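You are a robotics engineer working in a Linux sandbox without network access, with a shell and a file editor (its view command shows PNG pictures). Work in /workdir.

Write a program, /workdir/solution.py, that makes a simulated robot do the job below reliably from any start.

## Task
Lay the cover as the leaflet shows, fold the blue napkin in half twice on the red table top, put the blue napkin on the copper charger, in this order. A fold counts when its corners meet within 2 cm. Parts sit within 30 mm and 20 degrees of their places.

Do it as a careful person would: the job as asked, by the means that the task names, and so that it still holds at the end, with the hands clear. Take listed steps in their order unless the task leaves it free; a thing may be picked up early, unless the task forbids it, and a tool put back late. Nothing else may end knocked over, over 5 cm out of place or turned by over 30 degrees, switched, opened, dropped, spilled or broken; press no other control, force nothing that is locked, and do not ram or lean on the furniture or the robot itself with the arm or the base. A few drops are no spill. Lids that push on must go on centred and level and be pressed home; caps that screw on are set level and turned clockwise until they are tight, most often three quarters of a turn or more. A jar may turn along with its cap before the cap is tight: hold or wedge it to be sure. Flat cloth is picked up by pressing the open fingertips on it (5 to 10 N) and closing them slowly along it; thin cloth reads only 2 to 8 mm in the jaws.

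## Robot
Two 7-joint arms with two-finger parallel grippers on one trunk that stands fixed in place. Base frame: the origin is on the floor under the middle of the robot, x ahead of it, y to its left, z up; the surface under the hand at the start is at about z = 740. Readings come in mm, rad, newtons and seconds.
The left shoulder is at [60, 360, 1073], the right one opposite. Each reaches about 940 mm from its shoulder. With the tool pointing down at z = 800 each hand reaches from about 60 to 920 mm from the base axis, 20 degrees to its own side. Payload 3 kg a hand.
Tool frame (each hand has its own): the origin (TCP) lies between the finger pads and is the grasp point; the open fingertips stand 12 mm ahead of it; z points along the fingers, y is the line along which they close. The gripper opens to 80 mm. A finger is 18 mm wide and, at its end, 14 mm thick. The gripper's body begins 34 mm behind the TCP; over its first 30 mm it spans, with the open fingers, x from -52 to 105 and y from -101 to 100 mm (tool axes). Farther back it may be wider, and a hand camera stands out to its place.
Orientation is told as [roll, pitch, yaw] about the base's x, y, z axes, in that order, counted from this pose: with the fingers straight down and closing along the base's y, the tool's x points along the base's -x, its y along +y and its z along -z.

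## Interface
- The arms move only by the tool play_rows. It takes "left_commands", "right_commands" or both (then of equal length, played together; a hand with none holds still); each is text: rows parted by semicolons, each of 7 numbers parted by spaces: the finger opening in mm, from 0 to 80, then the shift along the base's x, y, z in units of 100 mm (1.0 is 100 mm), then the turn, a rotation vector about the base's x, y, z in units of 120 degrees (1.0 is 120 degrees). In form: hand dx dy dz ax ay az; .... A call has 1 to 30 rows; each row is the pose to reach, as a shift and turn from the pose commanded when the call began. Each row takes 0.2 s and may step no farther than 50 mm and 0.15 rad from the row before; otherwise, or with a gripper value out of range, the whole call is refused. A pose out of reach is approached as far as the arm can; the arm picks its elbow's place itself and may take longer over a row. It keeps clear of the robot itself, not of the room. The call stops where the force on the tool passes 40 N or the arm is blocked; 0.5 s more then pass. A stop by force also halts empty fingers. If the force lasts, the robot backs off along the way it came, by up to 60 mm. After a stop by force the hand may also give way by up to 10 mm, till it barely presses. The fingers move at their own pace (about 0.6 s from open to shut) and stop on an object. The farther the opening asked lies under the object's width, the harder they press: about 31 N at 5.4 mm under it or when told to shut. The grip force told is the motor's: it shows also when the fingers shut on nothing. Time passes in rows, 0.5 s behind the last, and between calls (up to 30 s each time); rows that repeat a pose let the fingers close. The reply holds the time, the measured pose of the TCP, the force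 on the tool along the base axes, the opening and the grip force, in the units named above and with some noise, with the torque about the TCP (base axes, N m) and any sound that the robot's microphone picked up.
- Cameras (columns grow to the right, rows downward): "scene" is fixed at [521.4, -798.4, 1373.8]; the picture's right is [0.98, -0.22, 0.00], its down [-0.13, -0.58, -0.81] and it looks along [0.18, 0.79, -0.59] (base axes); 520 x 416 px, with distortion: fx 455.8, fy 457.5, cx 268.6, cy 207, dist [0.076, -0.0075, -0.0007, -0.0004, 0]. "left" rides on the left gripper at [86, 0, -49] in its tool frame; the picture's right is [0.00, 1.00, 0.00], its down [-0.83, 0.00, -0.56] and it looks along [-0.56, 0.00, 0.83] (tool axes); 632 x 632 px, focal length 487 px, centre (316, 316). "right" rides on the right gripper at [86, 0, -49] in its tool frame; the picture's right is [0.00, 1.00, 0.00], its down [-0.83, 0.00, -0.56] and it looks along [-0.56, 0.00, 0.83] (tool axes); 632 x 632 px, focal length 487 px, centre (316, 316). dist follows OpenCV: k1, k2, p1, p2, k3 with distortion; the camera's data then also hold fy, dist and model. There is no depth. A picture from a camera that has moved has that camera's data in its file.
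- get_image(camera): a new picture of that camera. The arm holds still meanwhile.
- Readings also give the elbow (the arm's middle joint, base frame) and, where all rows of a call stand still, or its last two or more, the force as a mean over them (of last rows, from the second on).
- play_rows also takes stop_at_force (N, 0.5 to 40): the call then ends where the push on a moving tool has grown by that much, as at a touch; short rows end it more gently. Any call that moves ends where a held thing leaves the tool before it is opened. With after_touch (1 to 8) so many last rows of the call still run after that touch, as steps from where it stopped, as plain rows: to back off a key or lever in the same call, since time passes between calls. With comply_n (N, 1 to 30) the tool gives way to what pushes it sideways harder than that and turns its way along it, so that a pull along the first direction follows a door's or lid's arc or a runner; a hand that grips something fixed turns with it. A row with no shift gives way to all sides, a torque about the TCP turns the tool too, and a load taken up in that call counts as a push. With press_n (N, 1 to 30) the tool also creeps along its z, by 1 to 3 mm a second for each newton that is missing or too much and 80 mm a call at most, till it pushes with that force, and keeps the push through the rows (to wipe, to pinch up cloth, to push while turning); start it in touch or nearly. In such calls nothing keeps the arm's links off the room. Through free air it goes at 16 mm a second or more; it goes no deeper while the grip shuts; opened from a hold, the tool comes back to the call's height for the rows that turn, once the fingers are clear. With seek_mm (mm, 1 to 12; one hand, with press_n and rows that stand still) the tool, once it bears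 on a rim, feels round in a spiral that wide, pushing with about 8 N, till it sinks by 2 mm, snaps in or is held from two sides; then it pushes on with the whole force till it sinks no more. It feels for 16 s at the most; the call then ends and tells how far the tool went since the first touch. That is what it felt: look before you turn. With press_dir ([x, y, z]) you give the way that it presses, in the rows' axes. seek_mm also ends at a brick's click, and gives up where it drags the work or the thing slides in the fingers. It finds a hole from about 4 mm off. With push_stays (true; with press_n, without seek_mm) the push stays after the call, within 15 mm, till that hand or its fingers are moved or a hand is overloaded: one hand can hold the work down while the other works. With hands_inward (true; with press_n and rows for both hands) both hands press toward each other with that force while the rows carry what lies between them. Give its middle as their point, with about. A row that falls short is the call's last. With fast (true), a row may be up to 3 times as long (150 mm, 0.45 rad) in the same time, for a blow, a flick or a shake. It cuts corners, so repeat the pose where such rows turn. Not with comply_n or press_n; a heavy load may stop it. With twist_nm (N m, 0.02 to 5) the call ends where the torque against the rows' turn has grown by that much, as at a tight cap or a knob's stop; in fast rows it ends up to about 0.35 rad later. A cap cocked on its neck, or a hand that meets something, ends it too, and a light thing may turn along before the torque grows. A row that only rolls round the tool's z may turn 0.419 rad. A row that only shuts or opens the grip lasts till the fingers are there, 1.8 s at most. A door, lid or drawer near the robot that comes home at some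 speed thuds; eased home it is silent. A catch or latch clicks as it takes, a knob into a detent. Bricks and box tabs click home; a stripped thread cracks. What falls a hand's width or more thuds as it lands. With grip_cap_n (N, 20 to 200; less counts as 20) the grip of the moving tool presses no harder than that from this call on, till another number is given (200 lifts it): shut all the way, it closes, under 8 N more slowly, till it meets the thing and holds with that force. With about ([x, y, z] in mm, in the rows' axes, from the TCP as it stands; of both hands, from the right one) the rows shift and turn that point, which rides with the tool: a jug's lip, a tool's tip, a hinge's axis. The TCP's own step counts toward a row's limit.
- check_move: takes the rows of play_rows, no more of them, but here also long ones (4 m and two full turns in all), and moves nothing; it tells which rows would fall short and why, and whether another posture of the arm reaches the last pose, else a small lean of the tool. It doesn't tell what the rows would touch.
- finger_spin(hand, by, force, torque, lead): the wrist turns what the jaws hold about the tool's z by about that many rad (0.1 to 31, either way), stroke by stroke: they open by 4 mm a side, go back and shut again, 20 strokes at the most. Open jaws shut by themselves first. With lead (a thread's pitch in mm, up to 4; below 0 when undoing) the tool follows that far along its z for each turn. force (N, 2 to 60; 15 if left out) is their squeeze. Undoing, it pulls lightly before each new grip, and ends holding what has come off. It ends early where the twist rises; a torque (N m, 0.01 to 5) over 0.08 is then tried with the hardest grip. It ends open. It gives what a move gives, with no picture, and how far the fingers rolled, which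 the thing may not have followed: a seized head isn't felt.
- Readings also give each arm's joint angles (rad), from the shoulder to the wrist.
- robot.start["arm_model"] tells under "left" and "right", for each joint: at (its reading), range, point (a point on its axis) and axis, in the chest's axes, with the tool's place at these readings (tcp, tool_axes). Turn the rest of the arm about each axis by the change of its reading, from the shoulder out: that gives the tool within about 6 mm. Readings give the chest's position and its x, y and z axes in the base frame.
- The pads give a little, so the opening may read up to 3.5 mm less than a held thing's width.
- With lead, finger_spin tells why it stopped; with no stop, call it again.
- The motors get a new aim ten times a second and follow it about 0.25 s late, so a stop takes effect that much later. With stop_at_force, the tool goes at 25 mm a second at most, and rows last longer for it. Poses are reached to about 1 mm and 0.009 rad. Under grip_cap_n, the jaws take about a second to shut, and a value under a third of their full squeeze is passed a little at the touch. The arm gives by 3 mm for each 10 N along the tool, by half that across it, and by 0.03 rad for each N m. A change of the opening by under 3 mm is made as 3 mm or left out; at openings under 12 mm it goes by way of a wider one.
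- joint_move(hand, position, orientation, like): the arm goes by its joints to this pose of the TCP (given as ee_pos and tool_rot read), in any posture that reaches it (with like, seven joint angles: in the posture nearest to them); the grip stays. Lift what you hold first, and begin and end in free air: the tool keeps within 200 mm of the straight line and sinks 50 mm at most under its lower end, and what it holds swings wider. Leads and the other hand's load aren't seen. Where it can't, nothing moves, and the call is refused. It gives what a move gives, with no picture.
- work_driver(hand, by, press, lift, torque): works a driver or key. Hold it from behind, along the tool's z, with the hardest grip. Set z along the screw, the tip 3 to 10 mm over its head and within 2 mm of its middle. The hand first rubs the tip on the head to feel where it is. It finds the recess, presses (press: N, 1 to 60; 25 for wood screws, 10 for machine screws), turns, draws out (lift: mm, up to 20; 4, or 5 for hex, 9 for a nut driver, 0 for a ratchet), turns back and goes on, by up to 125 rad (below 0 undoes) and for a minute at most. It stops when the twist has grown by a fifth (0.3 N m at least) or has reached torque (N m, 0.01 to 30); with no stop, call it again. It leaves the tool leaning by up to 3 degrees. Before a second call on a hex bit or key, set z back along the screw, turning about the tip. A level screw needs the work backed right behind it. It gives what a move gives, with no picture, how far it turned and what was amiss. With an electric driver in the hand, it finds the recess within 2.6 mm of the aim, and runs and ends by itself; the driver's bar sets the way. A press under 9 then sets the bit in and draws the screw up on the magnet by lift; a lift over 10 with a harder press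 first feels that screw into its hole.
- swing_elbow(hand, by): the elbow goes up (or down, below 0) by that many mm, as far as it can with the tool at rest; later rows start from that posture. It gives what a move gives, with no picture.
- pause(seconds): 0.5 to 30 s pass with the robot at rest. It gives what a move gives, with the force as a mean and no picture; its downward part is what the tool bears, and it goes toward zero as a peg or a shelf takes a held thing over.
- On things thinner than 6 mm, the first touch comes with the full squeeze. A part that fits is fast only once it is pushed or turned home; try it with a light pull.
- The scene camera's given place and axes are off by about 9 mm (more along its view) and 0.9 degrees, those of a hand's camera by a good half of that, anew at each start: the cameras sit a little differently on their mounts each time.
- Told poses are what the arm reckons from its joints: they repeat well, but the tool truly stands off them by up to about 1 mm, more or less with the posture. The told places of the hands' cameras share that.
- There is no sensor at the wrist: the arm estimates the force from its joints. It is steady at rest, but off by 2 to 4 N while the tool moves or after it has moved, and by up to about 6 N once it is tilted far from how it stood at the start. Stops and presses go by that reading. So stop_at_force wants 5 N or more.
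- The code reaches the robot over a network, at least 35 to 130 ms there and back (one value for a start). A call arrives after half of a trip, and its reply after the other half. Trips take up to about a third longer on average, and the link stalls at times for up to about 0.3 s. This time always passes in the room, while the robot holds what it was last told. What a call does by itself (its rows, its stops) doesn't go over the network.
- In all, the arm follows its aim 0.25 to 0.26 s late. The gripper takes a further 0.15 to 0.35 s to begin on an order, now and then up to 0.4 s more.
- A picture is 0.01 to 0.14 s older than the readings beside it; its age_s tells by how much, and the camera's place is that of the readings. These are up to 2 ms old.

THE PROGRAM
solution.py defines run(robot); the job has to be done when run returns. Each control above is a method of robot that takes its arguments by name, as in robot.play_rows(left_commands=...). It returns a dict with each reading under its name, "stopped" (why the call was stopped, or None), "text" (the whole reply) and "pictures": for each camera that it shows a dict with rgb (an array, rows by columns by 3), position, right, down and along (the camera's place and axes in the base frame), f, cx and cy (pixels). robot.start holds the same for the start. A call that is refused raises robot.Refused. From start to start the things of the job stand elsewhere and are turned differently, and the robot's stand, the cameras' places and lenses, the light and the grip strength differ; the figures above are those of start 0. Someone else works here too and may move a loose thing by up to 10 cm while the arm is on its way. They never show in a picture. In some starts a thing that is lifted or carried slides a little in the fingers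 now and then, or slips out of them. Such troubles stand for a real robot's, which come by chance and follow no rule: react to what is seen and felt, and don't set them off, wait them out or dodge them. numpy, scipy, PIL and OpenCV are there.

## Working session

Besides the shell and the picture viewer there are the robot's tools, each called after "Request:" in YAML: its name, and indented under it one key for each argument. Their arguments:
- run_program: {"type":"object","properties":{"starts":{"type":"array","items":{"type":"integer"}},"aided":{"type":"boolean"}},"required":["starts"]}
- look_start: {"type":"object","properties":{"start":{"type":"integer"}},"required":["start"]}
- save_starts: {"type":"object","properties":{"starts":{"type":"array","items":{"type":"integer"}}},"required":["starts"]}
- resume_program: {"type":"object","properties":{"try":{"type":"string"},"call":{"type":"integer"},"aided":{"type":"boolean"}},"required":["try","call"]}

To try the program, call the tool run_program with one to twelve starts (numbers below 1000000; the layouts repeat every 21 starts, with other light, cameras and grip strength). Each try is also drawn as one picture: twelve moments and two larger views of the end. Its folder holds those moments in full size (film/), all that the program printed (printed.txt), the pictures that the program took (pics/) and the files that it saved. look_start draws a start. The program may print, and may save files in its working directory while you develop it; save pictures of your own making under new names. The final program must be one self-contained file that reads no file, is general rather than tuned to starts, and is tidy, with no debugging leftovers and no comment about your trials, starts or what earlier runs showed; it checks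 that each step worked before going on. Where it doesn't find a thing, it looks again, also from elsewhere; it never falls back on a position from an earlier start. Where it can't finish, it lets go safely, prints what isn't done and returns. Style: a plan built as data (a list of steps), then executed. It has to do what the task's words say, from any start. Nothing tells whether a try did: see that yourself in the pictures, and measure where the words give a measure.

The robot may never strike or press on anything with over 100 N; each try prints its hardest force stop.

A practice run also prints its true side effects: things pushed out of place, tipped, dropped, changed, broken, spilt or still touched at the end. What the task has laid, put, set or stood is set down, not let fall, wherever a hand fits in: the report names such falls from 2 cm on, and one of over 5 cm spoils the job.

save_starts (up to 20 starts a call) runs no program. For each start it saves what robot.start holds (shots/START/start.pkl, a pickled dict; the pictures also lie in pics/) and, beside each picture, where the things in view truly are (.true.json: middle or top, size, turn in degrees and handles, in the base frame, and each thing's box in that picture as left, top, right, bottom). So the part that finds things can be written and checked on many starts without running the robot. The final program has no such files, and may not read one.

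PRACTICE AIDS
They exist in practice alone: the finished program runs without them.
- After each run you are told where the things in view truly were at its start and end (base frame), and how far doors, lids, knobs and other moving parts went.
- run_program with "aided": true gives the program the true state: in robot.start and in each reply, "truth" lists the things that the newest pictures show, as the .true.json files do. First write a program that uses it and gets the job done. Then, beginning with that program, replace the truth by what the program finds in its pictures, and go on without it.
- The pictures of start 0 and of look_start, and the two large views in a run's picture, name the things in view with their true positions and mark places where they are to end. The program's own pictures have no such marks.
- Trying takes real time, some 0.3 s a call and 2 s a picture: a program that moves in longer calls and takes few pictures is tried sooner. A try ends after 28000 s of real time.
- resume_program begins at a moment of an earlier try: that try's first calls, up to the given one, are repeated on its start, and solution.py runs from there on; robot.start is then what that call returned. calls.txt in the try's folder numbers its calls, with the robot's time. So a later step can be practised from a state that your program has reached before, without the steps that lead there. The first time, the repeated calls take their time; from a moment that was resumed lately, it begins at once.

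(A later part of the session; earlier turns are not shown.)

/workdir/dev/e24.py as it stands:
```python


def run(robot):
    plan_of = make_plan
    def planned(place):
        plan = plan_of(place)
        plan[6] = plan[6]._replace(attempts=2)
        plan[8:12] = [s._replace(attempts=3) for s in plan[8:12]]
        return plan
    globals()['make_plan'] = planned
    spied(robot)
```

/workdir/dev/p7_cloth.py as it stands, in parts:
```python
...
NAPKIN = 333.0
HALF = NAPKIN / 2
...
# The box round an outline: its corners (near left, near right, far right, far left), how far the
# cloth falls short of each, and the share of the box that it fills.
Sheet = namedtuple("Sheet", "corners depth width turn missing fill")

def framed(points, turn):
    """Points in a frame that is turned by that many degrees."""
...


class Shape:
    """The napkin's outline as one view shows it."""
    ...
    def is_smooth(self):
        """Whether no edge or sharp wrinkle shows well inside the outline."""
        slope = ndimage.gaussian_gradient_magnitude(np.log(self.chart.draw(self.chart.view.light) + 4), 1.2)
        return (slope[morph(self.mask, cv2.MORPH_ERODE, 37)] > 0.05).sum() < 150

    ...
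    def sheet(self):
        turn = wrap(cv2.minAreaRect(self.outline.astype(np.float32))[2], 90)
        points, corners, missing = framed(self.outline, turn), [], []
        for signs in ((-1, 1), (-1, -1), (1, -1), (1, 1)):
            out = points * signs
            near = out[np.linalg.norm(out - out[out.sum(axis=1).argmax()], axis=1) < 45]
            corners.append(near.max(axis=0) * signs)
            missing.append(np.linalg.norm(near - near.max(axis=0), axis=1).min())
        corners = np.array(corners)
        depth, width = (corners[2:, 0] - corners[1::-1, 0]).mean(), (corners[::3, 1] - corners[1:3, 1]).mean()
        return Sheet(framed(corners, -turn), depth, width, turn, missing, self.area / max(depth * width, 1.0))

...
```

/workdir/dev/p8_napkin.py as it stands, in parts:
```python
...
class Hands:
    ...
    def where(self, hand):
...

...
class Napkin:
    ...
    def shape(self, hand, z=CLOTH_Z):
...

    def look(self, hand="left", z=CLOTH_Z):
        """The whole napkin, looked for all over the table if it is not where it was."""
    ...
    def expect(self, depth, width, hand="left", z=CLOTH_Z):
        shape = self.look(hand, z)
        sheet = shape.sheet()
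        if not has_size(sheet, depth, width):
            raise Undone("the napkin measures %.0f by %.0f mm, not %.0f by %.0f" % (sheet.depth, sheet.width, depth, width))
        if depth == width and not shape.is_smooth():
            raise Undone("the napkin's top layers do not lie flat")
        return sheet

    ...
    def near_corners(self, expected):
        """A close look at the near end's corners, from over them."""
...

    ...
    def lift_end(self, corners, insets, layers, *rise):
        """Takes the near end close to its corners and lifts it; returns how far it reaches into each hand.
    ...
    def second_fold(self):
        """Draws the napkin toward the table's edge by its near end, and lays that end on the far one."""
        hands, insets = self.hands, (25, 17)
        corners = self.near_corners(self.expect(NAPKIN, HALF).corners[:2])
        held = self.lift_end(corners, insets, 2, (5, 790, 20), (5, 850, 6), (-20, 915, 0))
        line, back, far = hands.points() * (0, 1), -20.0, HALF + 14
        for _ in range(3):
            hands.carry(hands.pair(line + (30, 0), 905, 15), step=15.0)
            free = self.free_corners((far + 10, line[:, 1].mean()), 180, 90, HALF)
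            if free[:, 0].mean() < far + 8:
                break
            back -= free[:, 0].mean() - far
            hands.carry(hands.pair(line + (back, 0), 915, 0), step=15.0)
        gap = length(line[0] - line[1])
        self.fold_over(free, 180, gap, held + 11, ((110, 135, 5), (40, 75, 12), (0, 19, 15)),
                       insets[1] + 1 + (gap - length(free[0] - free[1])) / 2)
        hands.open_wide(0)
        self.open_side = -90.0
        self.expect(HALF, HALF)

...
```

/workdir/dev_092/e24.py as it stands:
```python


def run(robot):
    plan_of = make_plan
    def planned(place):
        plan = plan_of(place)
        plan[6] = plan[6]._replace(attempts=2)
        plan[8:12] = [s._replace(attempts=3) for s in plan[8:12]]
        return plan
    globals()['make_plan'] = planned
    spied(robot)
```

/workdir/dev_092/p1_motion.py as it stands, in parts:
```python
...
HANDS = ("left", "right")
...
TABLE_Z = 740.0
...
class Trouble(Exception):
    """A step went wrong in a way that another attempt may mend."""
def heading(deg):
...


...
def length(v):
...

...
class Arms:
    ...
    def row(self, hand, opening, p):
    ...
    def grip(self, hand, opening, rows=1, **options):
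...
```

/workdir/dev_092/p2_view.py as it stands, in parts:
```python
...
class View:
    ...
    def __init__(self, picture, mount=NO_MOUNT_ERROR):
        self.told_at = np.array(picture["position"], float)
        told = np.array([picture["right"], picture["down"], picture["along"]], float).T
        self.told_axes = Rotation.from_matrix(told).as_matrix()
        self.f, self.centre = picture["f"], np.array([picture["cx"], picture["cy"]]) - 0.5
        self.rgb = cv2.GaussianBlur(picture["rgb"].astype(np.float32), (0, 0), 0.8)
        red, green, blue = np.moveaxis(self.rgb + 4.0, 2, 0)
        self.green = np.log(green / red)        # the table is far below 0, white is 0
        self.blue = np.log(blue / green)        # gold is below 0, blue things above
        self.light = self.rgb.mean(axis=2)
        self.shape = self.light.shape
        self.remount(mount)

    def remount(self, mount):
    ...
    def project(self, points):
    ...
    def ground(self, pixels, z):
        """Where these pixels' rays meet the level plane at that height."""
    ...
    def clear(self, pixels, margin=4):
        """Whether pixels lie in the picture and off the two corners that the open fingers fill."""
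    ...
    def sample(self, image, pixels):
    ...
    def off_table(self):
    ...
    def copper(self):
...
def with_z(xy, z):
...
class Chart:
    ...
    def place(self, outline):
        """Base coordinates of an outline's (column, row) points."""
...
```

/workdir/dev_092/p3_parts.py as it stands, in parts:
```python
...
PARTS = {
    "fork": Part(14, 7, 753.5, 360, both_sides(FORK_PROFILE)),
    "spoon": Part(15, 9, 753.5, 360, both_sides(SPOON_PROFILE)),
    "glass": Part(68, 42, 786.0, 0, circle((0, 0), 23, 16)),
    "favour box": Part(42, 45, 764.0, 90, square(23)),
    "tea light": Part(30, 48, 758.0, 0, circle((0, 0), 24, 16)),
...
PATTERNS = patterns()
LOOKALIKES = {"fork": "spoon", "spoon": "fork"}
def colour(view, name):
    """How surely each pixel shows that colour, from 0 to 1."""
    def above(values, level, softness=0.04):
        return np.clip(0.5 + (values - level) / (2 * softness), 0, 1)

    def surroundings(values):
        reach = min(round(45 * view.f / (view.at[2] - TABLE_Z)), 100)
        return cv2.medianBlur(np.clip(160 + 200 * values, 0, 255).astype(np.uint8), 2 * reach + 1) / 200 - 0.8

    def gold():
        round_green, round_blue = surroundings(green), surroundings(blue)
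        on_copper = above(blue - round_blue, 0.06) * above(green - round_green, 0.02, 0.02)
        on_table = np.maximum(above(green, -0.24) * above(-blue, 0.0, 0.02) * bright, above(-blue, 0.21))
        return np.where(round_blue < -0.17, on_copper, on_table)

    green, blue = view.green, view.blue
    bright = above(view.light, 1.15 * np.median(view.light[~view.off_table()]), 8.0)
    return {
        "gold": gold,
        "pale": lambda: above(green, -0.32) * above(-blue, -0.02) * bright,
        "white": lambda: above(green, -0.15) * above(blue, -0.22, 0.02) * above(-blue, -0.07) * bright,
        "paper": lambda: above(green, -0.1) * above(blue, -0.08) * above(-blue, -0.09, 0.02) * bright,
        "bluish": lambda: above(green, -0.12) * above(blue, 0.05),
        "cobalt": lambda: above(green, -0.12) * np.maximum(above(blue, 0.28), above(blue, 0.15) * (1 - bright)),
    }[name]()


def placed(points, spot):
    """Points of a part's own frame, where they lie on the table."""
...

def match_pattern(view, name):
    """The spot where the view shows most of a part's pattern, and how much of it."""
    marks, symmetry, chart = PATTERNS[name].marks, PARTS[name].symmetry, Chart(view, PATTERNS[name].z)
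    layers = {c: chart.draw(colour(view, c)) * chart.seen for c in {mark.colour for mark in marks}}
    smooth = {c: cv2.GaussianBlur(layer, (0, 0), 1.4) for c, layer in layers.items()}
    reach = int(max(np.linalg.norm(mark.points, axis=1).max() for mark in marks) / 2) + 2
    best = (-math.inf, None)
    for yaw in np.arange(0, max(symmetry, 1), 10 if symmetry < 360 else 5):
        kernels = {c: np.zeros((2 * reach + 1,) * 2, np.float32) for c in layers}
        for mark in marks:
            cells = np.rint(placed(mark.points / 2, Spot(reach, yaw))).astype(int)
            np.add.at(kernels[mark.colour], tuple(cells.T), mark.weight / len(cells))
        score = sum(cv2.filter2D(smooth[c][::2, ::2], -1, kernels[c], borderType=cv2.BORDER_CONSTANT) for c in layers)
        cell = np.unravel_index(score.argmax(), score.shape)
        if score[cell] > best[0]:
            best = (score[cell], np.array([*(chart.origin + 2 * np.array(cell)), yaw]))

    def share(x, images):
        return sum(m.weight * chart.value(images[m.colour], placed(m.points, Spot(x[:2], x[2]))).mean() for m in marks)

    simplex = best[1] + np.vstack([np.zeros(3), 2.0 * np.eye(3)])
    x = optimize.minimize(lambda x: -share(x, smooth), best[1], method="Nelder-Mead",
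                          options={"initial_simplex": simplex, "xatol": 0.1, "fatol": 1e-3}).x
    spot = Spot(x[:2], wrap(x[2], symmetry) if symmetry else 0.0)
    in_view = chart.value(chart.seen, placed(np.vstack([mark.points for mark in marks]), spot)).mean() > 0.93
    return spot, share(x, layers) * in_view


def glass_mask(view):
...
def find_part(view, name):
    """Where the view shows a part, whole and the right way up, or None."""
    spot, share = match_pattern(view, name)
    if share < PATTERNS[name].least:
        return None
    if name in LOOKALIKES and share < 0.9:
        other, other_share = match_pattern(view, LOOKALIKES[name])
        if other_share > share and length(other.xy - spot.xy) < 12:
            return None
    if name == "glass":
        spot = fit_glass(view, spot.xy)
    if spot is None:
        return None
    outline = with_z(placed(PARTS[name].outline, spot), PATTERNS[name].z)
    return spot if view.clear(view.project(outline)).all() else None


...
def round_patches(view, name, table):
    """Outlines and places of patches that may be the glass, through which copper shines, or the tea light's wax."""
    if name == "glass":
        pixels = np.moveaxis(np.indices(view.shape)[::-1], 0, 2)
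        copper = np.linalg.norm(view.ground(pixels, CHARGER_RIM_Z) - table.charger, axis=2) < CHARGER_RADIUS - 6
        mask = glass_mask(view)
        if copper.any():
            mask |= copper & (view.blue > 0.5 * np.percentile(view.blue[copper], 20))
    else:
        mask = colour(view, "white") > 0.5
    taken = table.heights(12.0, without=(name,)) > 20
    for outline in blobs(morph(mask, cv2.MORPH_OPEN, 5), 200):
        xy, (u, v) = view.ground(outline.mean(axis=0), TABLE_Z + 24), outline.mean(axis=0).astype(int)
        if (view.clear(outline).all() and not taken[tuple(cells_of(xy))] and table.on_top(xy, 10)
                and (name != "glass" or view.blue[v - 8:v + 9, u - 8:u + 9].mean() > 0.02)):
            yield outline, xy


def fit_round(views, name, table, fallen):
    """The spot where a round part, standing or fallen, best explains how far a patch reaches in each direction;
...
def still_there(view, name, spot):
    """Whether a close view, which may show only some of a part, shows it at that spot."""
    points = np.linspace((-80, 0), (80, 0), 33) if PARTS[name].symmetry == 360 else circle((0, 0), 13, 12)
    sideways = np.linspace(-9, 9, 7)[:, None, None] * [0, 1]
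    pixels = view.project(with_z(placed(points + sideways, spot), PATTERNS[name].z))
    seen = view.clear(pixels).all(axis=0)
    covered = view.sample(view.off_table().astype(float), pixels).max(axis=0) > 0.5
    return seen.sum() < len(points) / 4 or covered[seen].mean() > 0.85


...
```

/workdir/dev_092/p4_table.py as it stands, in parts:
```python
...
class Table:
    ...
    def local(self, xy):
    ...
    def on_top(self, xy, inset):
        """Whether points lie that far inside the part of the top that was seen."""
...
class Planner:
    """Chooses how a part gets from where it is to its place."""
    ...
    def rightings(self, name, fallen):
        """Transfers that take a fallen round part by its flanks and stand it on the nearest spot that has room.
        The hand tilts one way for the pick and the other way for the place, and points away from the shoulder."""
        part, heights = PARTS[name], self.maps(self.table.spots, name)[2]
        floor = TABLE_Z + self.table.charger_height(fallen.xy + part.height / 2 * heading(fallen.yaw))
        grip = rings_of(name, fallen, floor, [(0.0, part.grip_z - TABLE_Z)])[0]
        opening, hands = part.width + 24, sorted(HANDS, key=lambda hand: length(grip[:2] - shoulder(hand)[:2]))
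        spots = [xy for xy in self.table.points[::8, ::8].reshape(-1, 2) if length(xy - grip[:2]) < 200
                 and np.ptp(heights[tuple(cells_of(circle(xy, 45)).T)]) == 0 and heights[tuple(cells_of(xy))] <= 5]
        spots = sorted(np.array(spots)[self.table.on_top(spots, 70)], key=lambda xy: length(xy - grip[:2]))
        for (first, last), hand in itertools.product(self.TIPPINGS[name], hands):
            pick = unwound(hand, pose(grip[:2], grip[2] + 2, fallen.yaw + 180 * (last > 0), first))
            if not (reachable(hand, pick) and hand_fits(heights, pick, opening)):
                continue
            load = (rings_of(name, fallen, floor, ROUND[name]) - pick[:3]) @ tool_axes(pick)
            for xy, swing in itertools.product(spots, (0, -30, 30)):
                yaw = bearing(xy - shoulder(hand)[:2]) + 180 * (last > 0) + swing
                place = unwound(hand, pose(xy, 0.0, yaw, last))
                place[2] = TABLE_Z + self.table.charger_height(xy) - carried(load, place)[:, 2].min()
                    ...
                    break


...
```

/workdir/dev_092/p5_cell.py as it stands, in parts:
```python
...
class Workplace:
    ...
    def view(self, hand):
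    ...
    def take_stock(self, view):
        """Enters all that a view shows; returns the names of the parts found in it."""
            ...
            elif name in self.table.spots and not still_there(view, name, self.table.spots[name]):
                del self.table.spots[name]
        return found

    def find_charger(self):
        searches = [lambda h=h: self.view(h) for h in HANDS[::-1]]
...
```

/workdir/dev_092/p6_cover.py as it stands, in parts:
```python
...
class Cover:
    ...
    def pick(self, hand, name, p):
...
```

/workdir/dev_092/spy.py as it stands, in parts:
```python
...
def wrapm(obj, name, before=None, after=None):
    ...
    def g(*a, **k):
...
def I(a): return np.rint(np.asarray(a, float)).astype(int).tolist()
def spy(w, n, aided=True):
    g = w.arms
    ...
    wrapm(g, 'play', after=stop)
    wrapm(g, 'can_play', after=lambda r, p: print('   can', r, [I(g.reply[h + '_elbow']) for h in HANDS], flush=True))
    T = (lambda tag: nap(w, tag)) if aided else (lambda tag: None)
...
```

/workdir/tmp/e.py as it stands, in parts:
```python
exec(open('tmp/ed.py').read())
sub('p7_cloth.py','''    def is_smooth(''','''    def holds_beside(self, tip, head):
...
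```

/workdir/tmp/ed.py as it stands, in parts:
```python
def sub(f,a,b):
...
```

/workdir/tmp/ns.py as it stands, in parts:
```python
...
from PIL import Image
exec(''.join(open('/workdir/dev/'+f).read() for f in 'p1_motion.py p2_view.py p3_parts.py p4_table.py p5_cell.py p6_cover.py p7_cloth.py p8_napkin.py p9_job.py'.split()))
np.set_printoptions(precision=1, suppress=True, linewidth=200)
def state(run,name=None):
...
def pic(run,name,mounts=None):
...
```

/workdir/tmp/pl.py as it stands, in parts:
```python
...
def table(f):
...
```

View /workdir/tmp/a.png

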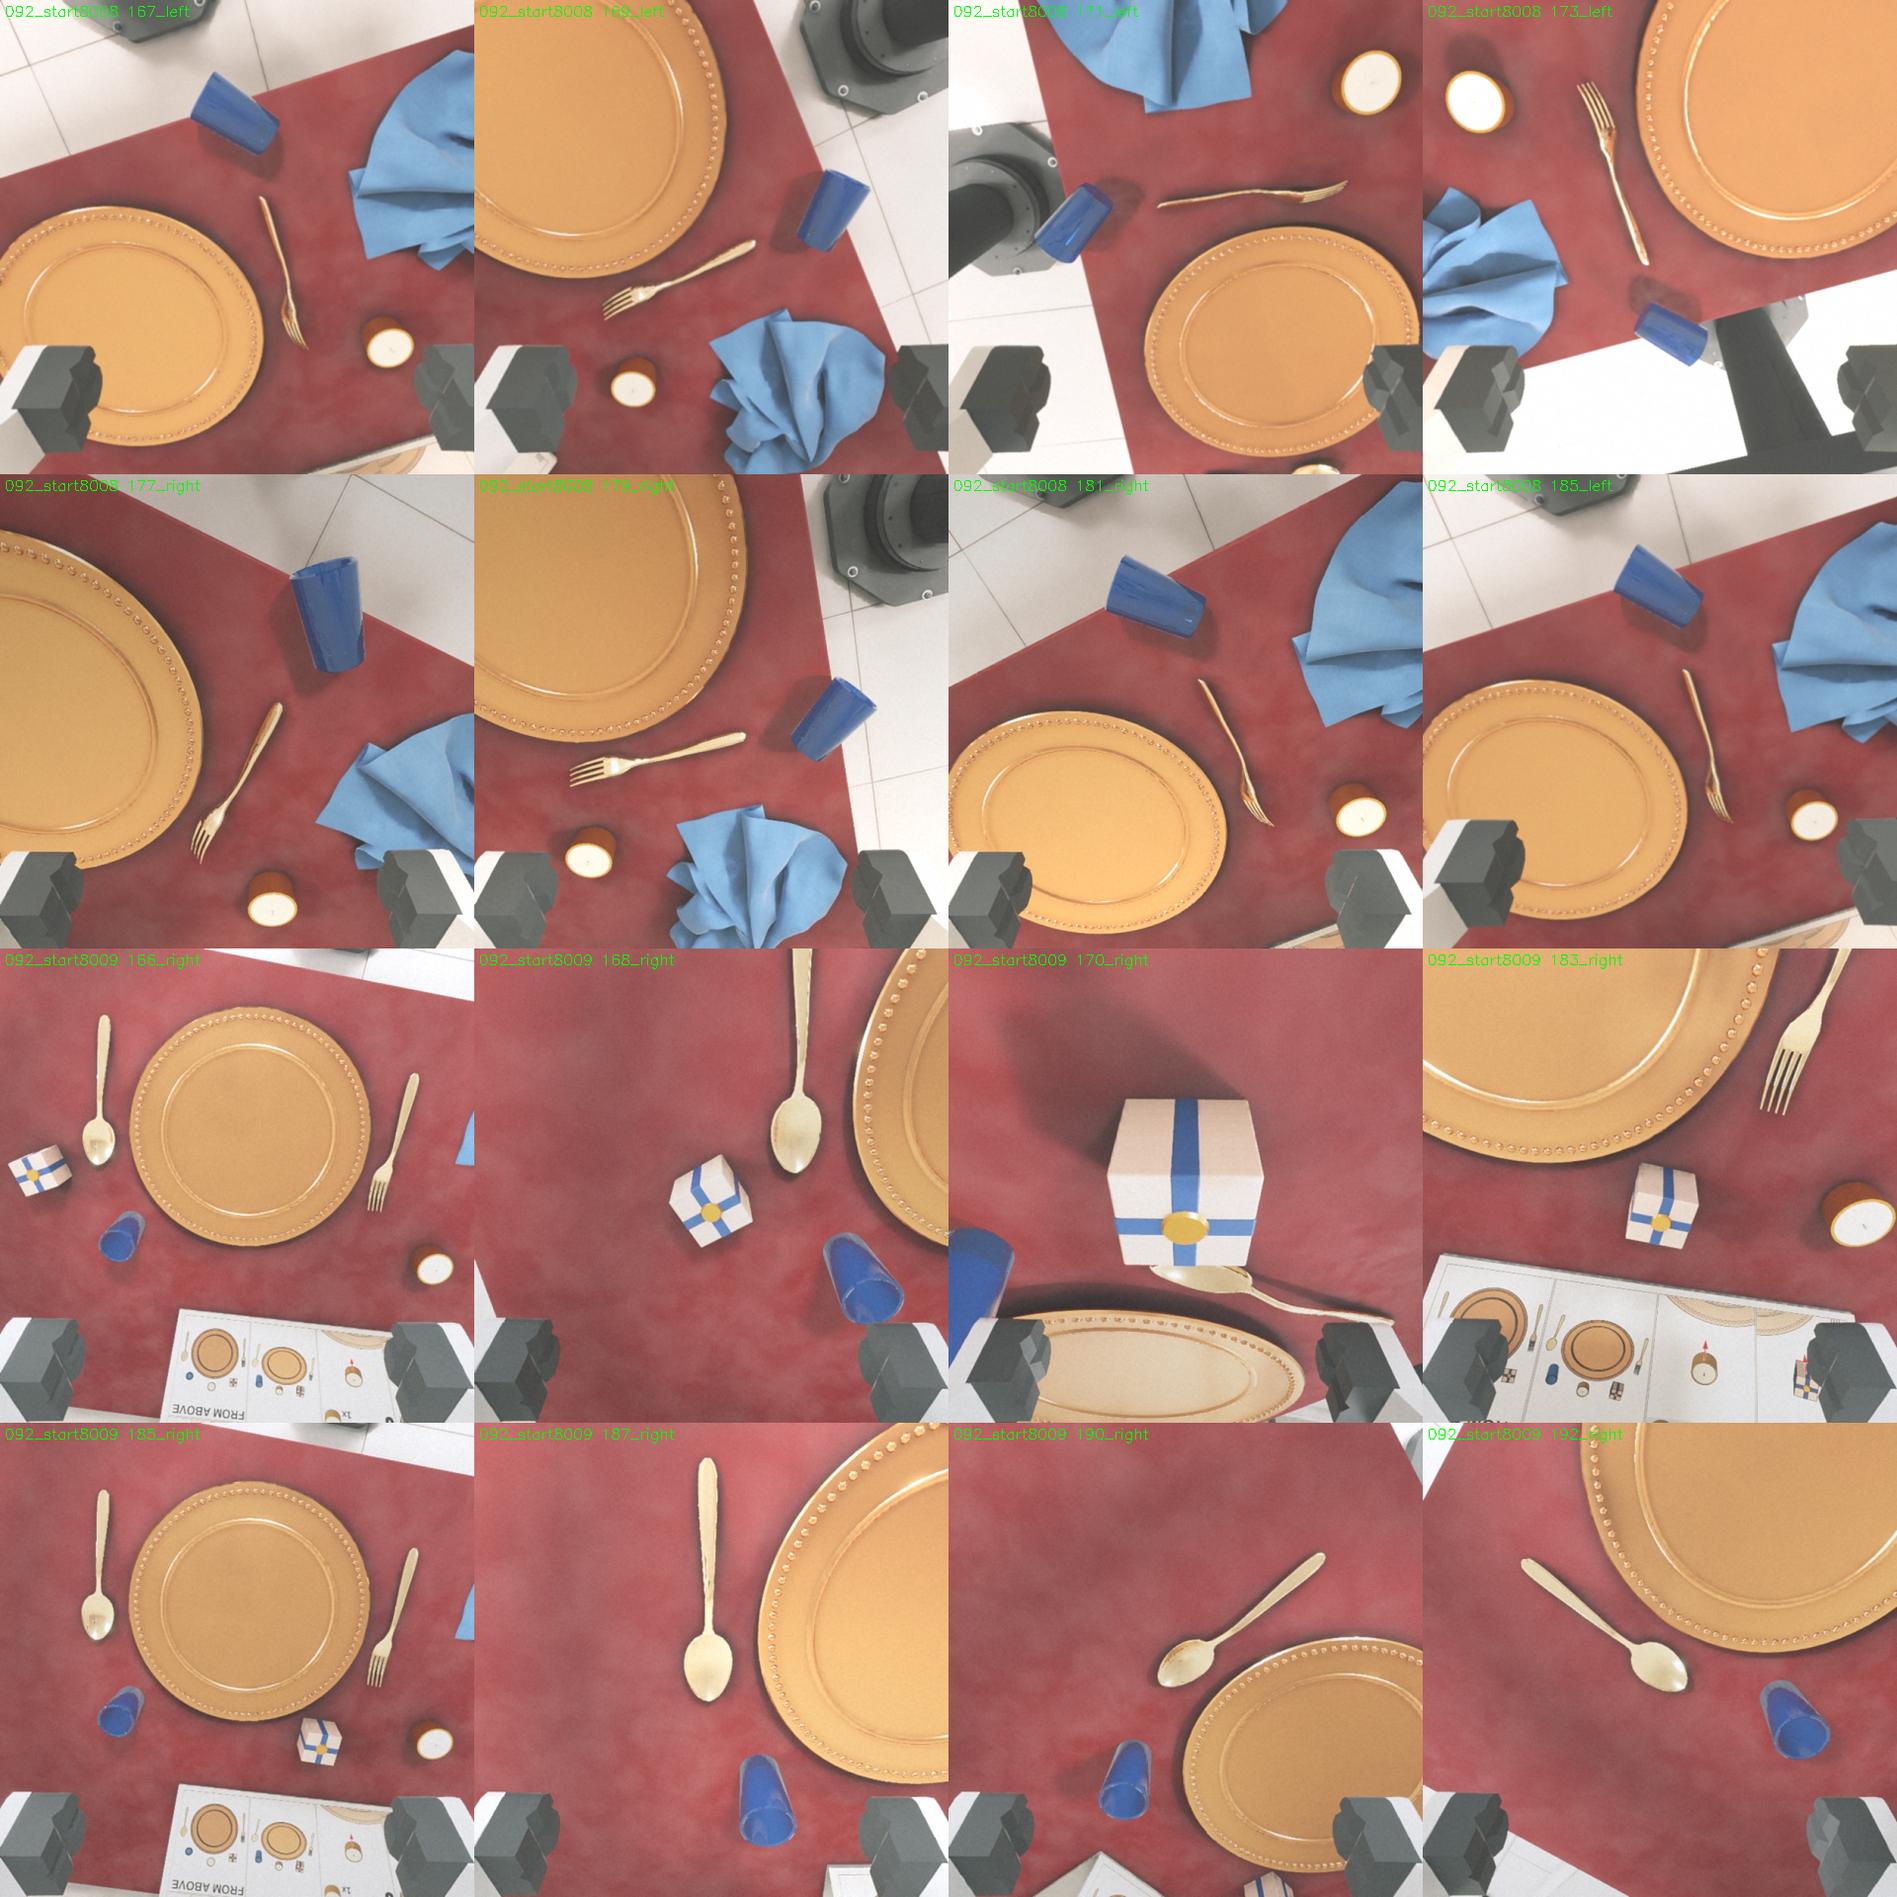

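```bash
cd /workdir; python3 - <<'EOF'
exec(open('tmp/ed.py').read())
sub('p2_view.py','''        self.shape = self.light.shape
''','''        self.shape = self.light.shape
        self.cutlery = np.zeros(self.shape, np.uint8)       # where it is known to lie; its shine passes for white
''')
sub('p3_parts.py','''"white": lambda: above(green, -0.15) * above(blue, -0.22, 0.02) * above(-blue, -0.07) * bright,''',
 '''"white": lambda: above(green, -0.15) * above(blue, -0.22, 0.02) * above(-blue, -0.07) * bright * (view.cutlery == 0),''')
sub('p5_cell.py','''                del self.table.spots[name]
        return found''','''                del self.table.spots[name]
            if name in LOOKALIKES and name in self.table.spots:
                cv2.fillPoly(view.cutlery, [outline_in(view, name, self.table.spots[name]).astype(np.int32)], 1)
        return found''')
sub('p3_parts.py','''    if spot is None:
        return None
    outline = with_z(placed(PARTS[name].outline, spot), PATTERNS[name].z)
    return spot if view.clear(view.project(outline)).all() else None
''','''    return spot if spot and view.clear(outline_in(view, name, spot)).all() else None
''')
sub('p3_parts.py','''def match_pattern(view, name):''','''def outline_in(view, name, spot):
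    return view.project(with_z(placed(PARTS[name].outline, spot), PATTERNS[name].z))


def match_pattern(view, name):''')
sub('p3_parts.py','''        mask = glass_mask(view)
        if copper.any():''','''        floor = table.edge is not None and table.local(view.ground(pixels, TABLE_Z))[..., 0] < 3
        mask = glass_mask(view) & np.where(floor, view.blue > 0.15, True)
        if copper.any():''')
sub('p3_parts.py','''table.on_top(xy, 10)''','''table.on_top(xy + (20, 0), 10)''')
sub('p7_cloth.py','''> 0.05).sum() < 150''','''> 0.05).sum() < 100''')
EOF
cat > tmp/t11.py <<'EOF'
exec(open('/workdir/tmp/ns.py').read())
class W(Workplace):
    def __init__(s,t,m): s.table,s.mounts=t,m
run='092_start8008'; t,m=state(run,'s_216.pkl'); w=W(t,m)
print(t.spots)
for names in (['167_left','169_left','171_left','173_left'],['177_right'],['179_right'],['181_right'],['185_left','187_left','189_left','191_left']):
    vs=[pic(run,n,m) for n in names]
    print([w.take_stock(v) for v in vs])
    f=fit_round(vs,'glass',t,True); print(names,f, f and f.xy+34*heading(f.yaw))
    if f:
        for tr in itertools.islice(Planner(t).rightings('glass',f),3): print(tr.hand,tr.pick.pose,tr.place.pose)
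run='092_start8009'; t,m=state(run,'s_151.pkl'); w=W(t,m)
for n in ['166_right','168_right','185_right','187_right','190_right','192_right']:
    print(n,w.take_stock(pic(run,n,m)),t.spots.get('tea light'))
EOF
python3 tmp/t11.py; for s in 8007 8004 8002 8001; do grep -n "" runs/092_start$s/q.txt | grep -E "\[5[23][0-9], [0-9]+, 94[0-9]" | tail -3 | cut -c1-260; echo; done
```

```text
{'fork': Spot(xy=array([632. , 115.4]), yaw=np.float64(-1.6509940832689551)), 'spoon': Spot(xy=array([ 630. , -263.6]), yaw=np.float64(-0.29251260115424316)), 'tea light': Spot(xy=array([733.9, 201. ]), yaw=0.0), 'favour box': Spot(xy=array([ 874.4, -310.7]), yaw=np.float64(41.00333243479753))}
[set(), {'fork', 'tea light'}, {'tea light'}, {'tea light'}]
['167_left', '169_left', '171_left', '173_left'] Spot(xy=array([491.6, 136.3]), yaw=np.float64(221.6013667422866)) [466.2 113.7]
[{'tea light'}]
['177_right'] Spot(xy=array([491.4, 138.5]), yaw=np.float64(222.12313708340227)) [466.2 115.7]
[{'fork'}]
['179_right'] Spot(xy=array([490.7, 138.9]), yaw=np.float64(222.4501312989731)) [465.6 115.9]
[set()]
['181_right'] Spot(xy=array([491.5, 137.1]), yaw=np.float64(221.28062637004237)) [465.9 114.7]
[set(), {'fork', 'tea light'}, {'tea light'}, {'tea light'}]
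['185_left', '187_left', '189_left', '191_left'] Spot(xy=array([491.7, 136.6]), yaw=np.float64(221.6339319729437)) [466.2 114.1]
166_right {'fork', 'spoon', 'glass', 'favour box'} Spot(xy=array([ 687., -357.]), yaw=0.0)
168_right {'favour box'} Spot(xy=array([ 687., -357.]), yaw=0.0)
185_right {'fork', 'spoon', 'glass', 'favour box'} Spot(xy=array([ 687., -357.]), yaw=0.0)
187_right {'spoon', 'glass'} Spot(xy=array([ 687., -357.]), yaw=0.0)
190_right {'spoon', 'glass'} Spot(xy=array([ 687., -357.]), yaw=0.0)
192_right {'spoon'} Spot(xy=array([ 687., -357.]), yaw=0.0)
279:365 724 ([532, 284, 947, 0, -17, -90], [-1.4, -0.3, 1.5, 2.4, 0.8, 0.9, -2.0]) ([532, 155, 947, 0, -17, 90], [0.3, 0.6, 0.6, 1.8, -0.2, 0.7, -0.7]) 
280:366 726 ([532, 284, 947, 0, -17, -90], [-1.4, -0.2, 1.5, 2.4, 0.7, 0.8, -2.0]) ([532, 155, 947, 0, -17, 90], [0.3, 0.6, 0.6, 1.8, -0.2, 0.7, -0.7]) 
281:366 726 ([532, 284, 947, 0, -17, -90], [-1.4, -0.2, 1.5, 2.4, 0.7, 0.8, -2.0]) ([532, 155, 947, 0, -17, 90], [0.3, 0.6, 0.6, 1.8, -0.2, 0.7, -0.7]) 

279:363 753 ([530, 233, 946, 0, -17, -90], [1.3, -0.0, -1.1, 2.5, 0.4, 0.7, -1.7]) ([529, 106, 946, 0, -17, 89], [0.0, 0.5, 0.8, 1.9, -0.2, 0.6, -0.7]) 
280:364 754 ([530, 233, 946, 0, -17, -90], [1.3, -0.0, -1.1, 2.5, 0.4, 0.7, -1.7]) ([529, 106, 946, 0, -17, 89], [0.0, 0.5, 0.8, 1.9, -0.2, 0.6, -0.7]) 
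281:365 756 ([530, 233, 946, 0, -17, -90], [1.3, -0.0, -1.1, 2.5, 0.4, 0.7, -1.7]) ([529, 107, 946, 0, -16, 89], [0.4, 0.4, 0.4, 1.9, 0.1, 0.6, -0.9]) 

289:370 734 ([531, 228, 946, 0, -16, -91], [-1.6, 0.0, 1.8, 2.4, 0.4, 0.7, -1.7]) ([531, 99, 947, 0, -16, 90], [0.1, 0.5, 0.7, 1.9, -0.2, 0.6, -0.7]) 
290:371 735 ([531, 228, 946, 1, -16, -91], [-1.6, 0.0, 1.8, 2.4, 0.4, 0.7, -1.7]) ([531, 100, 947, 0, -17, 90], [0.1, 0.5, 0.7, 1.9, -0.2, 0.6, -0.7]) 
291:372 736 ([531, 228, 946, 0, -16, -90], [-1.6, -0.0, 1.8, 2.4, 0.5, 0.7, -1.7]) ([531, 100, 947, 0, -17, 90], [0.2, 0.5, 0.6, 1.9, -0.0, 0.6, -0.8]) 

250:323 655 ([532, 228, 947, 0, -17, -90], [-1.6, -0.0, 1.8, 2.4, 0.5, 0.7, -1.7]) ([531, 105, 947, 0, -17, 90], [0.0, 0.5, 0.8, 1.9, -0.2, 0.6, -0.7]) 
251:324 656 ([531, 228, 947, 0, -17, -90], [-1.6, -0.0, 1.8, 2.4, 0.5, 0.7, -1.7]) ([531, 104, 947, 0, -17, 90], [0.0, 0.5, 0.8, 1.9, -0.2, 0.6, -0.7]) 
252:325 657 ([531, 228, 947, 0, -17, -90], [-1.6, -0.0, 1.8, 2.4, 0.5, 0.7, -1.7]) ([531, 105, 946, 0, -17, 90], [0.5, 0.4, 0.3, 1.9, 0.2, 0.6, -1.0]) 
```

```bash
cd /workdir; python3 - <<'EOF'
exec(open('tmp/ed.py').read())
sub('p4_table.py','if length(xy - grip[:2]) < 200','if length(xy - grip[:2]) < 330')
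sub('p3_parts.py','view.sample(view.off_table().astype(float), pixels)','view.sample(view.off_table() * (1.0 - view.cutlery), pixels)')
EOF
python3 tmp/t11.py; awk '$1>=318 && $1<=340' runs/092_start8007/q.txt | cut -c1-220; sed -n 320,340p runs/092_start8007/calls.txt | tr '\n' ';'
```

```text
{'fork': Spot(xy=array([632. , 115.4]), yaw=np.float64(-1.6509940832689551)), 'spoon': Spot(xy=array([ 630. , -263.6]), yaw=np.float64(-0.29251260115424316)), 'tea light': Spot(xy=array([733.9, 201. ]), yaw=0.0), 'favour box': Spot(xy=array([ 874.4, -310.7]), yaw=np.float64(41.00333243479753))}
[set(), {'fork', 'tea light'}, {'tea light'}, {'tea light'}]
['167_left', '169_left', '171_left', '173_left'] Spot(xy=array([491.6, 136.3]), yaw=np.float64(221.6013667422866)) [466.2 113.7]
left [ 457.2  105.8  762.4    0.    44.  -138.4] [670.  -40.  791.8   0.  -40.   -3.3]
right [457.2 105.8 762.4   0.   44.  221.6] [630.  -40.  791.8   0.  -40.   59.3]
left [ 457.2  105.8  762.4    0.    38.  -138.4] [670.  -40.  793.4   0.  -40.   -3.3]
[{'tea light'}]
['177_right'] Spot(xy=array([491.4, 138.5]), yaw=np.float64(222.12313708340227)) [466.2 115.7]
left [ 457.3  107.6  762.4    0.    44.  -137.9] [670.  -40.  791.8   0.  -40.   -3.3]
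right [457.3 107.6 762.4   0.   44.  222.1] [630.  -40.  791.8   0.  -40.   59.3]
left [ 457.3  107.6  762.4    0.    38.  -137.9] [670.  -40.  793.4   0.  -40.   -3.3]
[{'fork'}]
['179_right'] Spot(xy=array([490.7, 138.9]), yaw=np.float64(222.4501312989731)) [465.6 115.9]
left [ 456.7  107.8  762.4    0.    44.  -137.5] [670.  -40.  791.8   0.  -40.   -3.3]
right [456.7 107.8 762.4   0.   44.  222.5] [630.  -40.  791.8   0.  -40.   59.3]
left [ 456.7  107.8  762.4    0.    38.  -137.5] [670.  -40.  793.4   0.  -40.   -3.3]
[set()]
['181_right'] Spot(xy=array([491.5, 137.1]), yaw=np.float64(221.28062637004237)) [465.9 114.7]
left [ 456.9  106.8  762.4    0.    44.  -138.7] [670.  -40.  791.8   0.  -40.   -3.3]
right [456.9 106.8 762.4   0.   44.  221.3] [630.  -40.  791.8   0.  -40.   59.3]
left [ 456.9  106.8  762.4    0.    38.  -138.7] [670.  -40.  793.4   0.  -40.   -3.3]
[set(), {'fork', 'tea light'}, {'tea light'}, {'tea light'}]
['185_left', '187_left', '189_left', '191_left'] Spot(xy=array([491.7, 136.6]), yaw=np.float64(221.6339319729437)) [466.2 114.1]
left [ 457.3  106.1  762.4    0.    44.  -138.4] [670.  -40.  791.8   0.  -40.   -3.3]
right [457.3 106.1 762.4   0.   44.  221.6] [630.  -40.  791.8   0.  -40.   59.3]
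left [ 457.3  106.1  762.4    0.    38.  -138.4] [670.  -40.  793.4   0.  -40.   -3.3]
166_right {'favour box', 'fork', 'glass', 'spoon'} None
168_right {'favour box'} None
185_right {'favour box', 'fork', 'glass', 'spoon'} None
187_right {'spoon', 'glass'} None
190_right {'spoon', 'glass'} None
192_right {'spoon'} None
318 632 ([531, 236, 758, 0, -16, -91], [-0.1, 0.5, 0.3, 2.4, 0.5, 0.2, -1.9]) ([529, 107, 757, 0, -17, 89], [0.4, 0.8, 0.4, 1.9, -0.2, 0.3, -0.8]) 
319 634 ([481, 234, 757, 0, -16, -90], [-0.2, 0.5, 0.5, 2.5, 0.6, 0.1, -2.0]) ([483, 107, 757, 0, -17, 90], [0.4, 0.8, 0.4, 2.0, -0.2, 0.2, -0.8]) 
320 636 ([480, 234, 805, 0, -17, -90], [-0.2, 0.3, 0.5, 2.6, 0.6, 0.3, -1.9]) ([481, 106, 804, 0, -16, 90], [0.4, 0.7, 0.4, 2.0, -0.1, 0.3, -0.8]) 
321 638 ([439, 242, 881, 0, -16, -90], [-0.2, -0.1, 0.5, 2.7, 0.7, 0.5, -1.9]) ([439, 100, 881, 0, -16, 90], [0.3, 0.4, 0.6, 2.2, -0.1, 0.4, -0.7]) 
324 642 ([463, 236, 804, 30, -14, -90], [-1.4, -0.7, 2.0, 2.6, 2.4, 0.6, -3.0]) ([463, 100, 804, -30, -14, 90], [1.5, 0.7, -0.7, 2.2, -0.5, -0.2, 0.0]) 
325 648 ([478, 236, 778, 30, -14, -90], [-1.7, -0.7, 2.2, 2.5, 2.5, 0.5, -3.2]) ([478, 101, 777, -30, -14, 90], [1.4, 0.8, -0.6, 2.2, -0.5, -0.2, 0.0]) 
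326 651 ([446, 231, 762, 30, -15, -90], [-1.6, -0.7, 2.2, 2.6, 2.6, 0.6, -3.2]) ([445, 105, 759, -30, -14, 90], [1.5, 0.9, -0.7, 2.2, -0.4, -0.3, 0.1]) 
327 654 ([532, 232, 946, 0, -17, -90], [-1.4, -0.1, 1.6, 2.4, 0.6, 0.8, -1.8]) ([531, 104, 946, 0, -17, 90], [0.1, 0.5, 0.7, 1.9, -0.2, 0.6, -0.7]) 
328 655 ([532, 232, 946, 0, -17, -90], [-1.4, -0.1, 1.6, 2.4, 0.6, 0.8, -1.8]) ([531, 104, 946, 0, -17, 90], [0.1, 0.5, 0.7, 1.9, -0.2, 0.6, -0.7]) 
329 656 ([532, 232, 946, 0, -17, -90], [-1.4, -0.1, 1.6, 2.4, 0.6, 0.8, -1.8]) ([532, 105, 946, 0, -17, 90], [0.7, 0.4, 0.1, 1.9, 0.3, 0.6, -1.0]) 
335 658 ([532, 232, 1065, 0, -17, -90], [-1.0, -0.4, 1.1, 2.3, 0.7, 1.2, -1.9]) ([532, 104, 1064, 0, -16, 90], [0.7, 0.3, 0.1, 1.8, 0.2, 0.9, -1.0]) 
336 664 ([612, 286, 819, 0, -17, -90], [-0.6, 0.6, 0.6, 2.2, -0.1, 0.5, -1.5]) ([612, 158, 818, 0, -17, 90], [0.6, 0.9, 0.1, 1.4, 0.2, 0.6, -1.0]) 
337 666 ([751, 286, 789, 28, -16, -90], [-0.3, 0.8, 0.4, 1.9, -0.2, -0.1, -1.4]) ([750, 158, 788, -28, -16, 90], [0.7, 1.3, -0.1, 1.0, 0.0, 0.4, -0.8]) 
338 668 ([751, 286, 789, 28, -16, -90], [-0.3, 0.8, 0.4, 1.9, -0.2, -0.1, -1.4]) ([750, 158, 788, -28, -16, 90], [0.7, 1.3, -0.1, 1.0, 0.0, 0.4, -0.8]) 
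339 669 ([781, 285, 814, 28, -16, -90], [-0.3, 0.8, 0.4, 1.8, -0.2, 0.0, -1.4]) ([781, 158, 813, -28, -16, 90], [0.7, 1.4, -0.1, 0.7, 0.0, 0.5, -0.8]) 
340 671 ([781, 286, 880, 28, -16, -90], [-0.4, 0.7, 0.5, 1.9, -0.2, 0.1, -1.4]) ([781, 158, 879, -28, -16, 90], [0.7, 1.2, -0.1, 0.8, 0.0, 0.6, -0.8]) 
320 635.8 s play_rows;321 637.7 s play_rows;322 637.8 s get_image;323 638.0 s get_image;324 641.9 s play_rows;325 647.9 s play_rows;326 650.9 s play_rows;327 653.9 s play_rows;328 654.8 s swing_elbow;329 656.4 s swing_elbow;330 656.5 s check_move;331 656.6 s check_move;332 656.7 s check_move;333 656.8 s check_move;334 656.9 s check_move;335 658.5 s play_rows;336 663.7 s play_rows;337 666.3 s play_rows;338 667.6 s play_rows;339 669.0 s play_rows;340 670.8 s play_rows;
```

```bash
cd /workdir; python3 - <<'EOF'
exec(open('tmp/ed.py').read())
sub('p7_cloth.py','''# cloth falls short of each, and the share of the box that it fills.
Sheet = namedtuple("Sheet", "corners depth width turn missing fill")''','''# cloth falls short of each, the share of the box that it fills, and whether its top layer lies flat.
Sheet = namedtuple("Sheet", "corners depth width turn missing fill smooth")''')
sub('p7_cloth.py','''        return Sheet(framed(corners, -turn), depth, width, turn, missing, self.area / max(depth * width, 1.0))''',
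'''        fill = self.area / max(depth * width, 1.0)
        return Sheet(framed(corners, -turn), depth, width, turn, missing, fill, self.is_smooth())''')
sub('p8_napkin.py','''        shape = self.look(hand, z)
        sheet = shape.sheet()
        if not has_size''','''        sheet = self.look(hand, z).sheet()
        if not has_size''')
sub('p8_napkin.py','if depth == width and not shape.is_smooth():','if depth == width and not sheet.smooth:')
sub('p8_napkin.py','''        hands, insets = self.hands, (25, 17)
        corners = self.near_corners(self.expect(NAPKIN, HALF).corners[:2])
        held = self.lift_end(corners, insets, 2, (5, 790, 20), (5, 850, 6), (-20, 915, 0))
''','''        hands, insets, sheet = self.hands, (25, 17), self.expect(NAPKIN, HALF)
        held = self.lift_end(self.near_corners(sheet.corners[:2]), insets, 2, (5, 790, 20), (5, 850, 6), (-20, 915, 0))
        if not sheet.smooth:
            raise Trouble("the napkin's top layer has to hang itself out first")
''')
sub('spy.py','''    wrapm(g, 'can_play', after=lambda r, p: print('   can', r, [I(g.reply[h + '_elbow']) for h in HANDS], flush=True))''',
'''    wrapm(g, 'can_play', after=lambda r, p: print('   can', r, [I(g.reply[h + '_elbow']) for h in HANDS], '' if r else g.robot.check_move(**{hand + "_commands": "; ".join(g.row(hand, g.opening[hand], q) for q in path[:30]) for hand, path in p.items()})['text'][:700].replace('\\n', ' | '), flush=True))''')
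EOF
./mk2.sh p9_job.py spy.py full.py e24.py; python3 - <<'EOF'
exec(open('/workdir/tmp/ns.py').read())
t,m=state('092_start8002')
for n in ['304_left','341_left']: print(Shape(pic('092_start8002',n,m),t).sheet())
EOF
```

```text
2353 ../solution.py
Sheet(corners=array([[  6.4, 473.2],
       [ 11.4, 307.1],
       [347.5, 315.4],
       [344.3, 480. ]]), depth=np.float64(337.1280112719445), width=np.float64(165.41335831123945), turn=1.4263769388198853, missing=[np.float64(3.066448537776355), np.float64(1.187103881953112), np.float64(2.3158917463647306), np.float64(1.6618400989680102)], fill=np.float64(0.9882906671659893), smooth=np.True_)
Sheet(corners=array([[  6.9, 451.1],
       [ 23.4, 286. ],
       [357.9, 317. ],
       [343.8, 481.9]]), depth=np.float64(337.12953620094413), width=np.float64(165.66195408163907), turn=5.298830986022949, missing=[np.float64(2.5629330773394816), np.float64(1.9472032243256188), np.float64(5.07536212245895), np.float64(14.068690604673519)], fill=np.float64(0.9812793840757283), smooth=np.False_)
```

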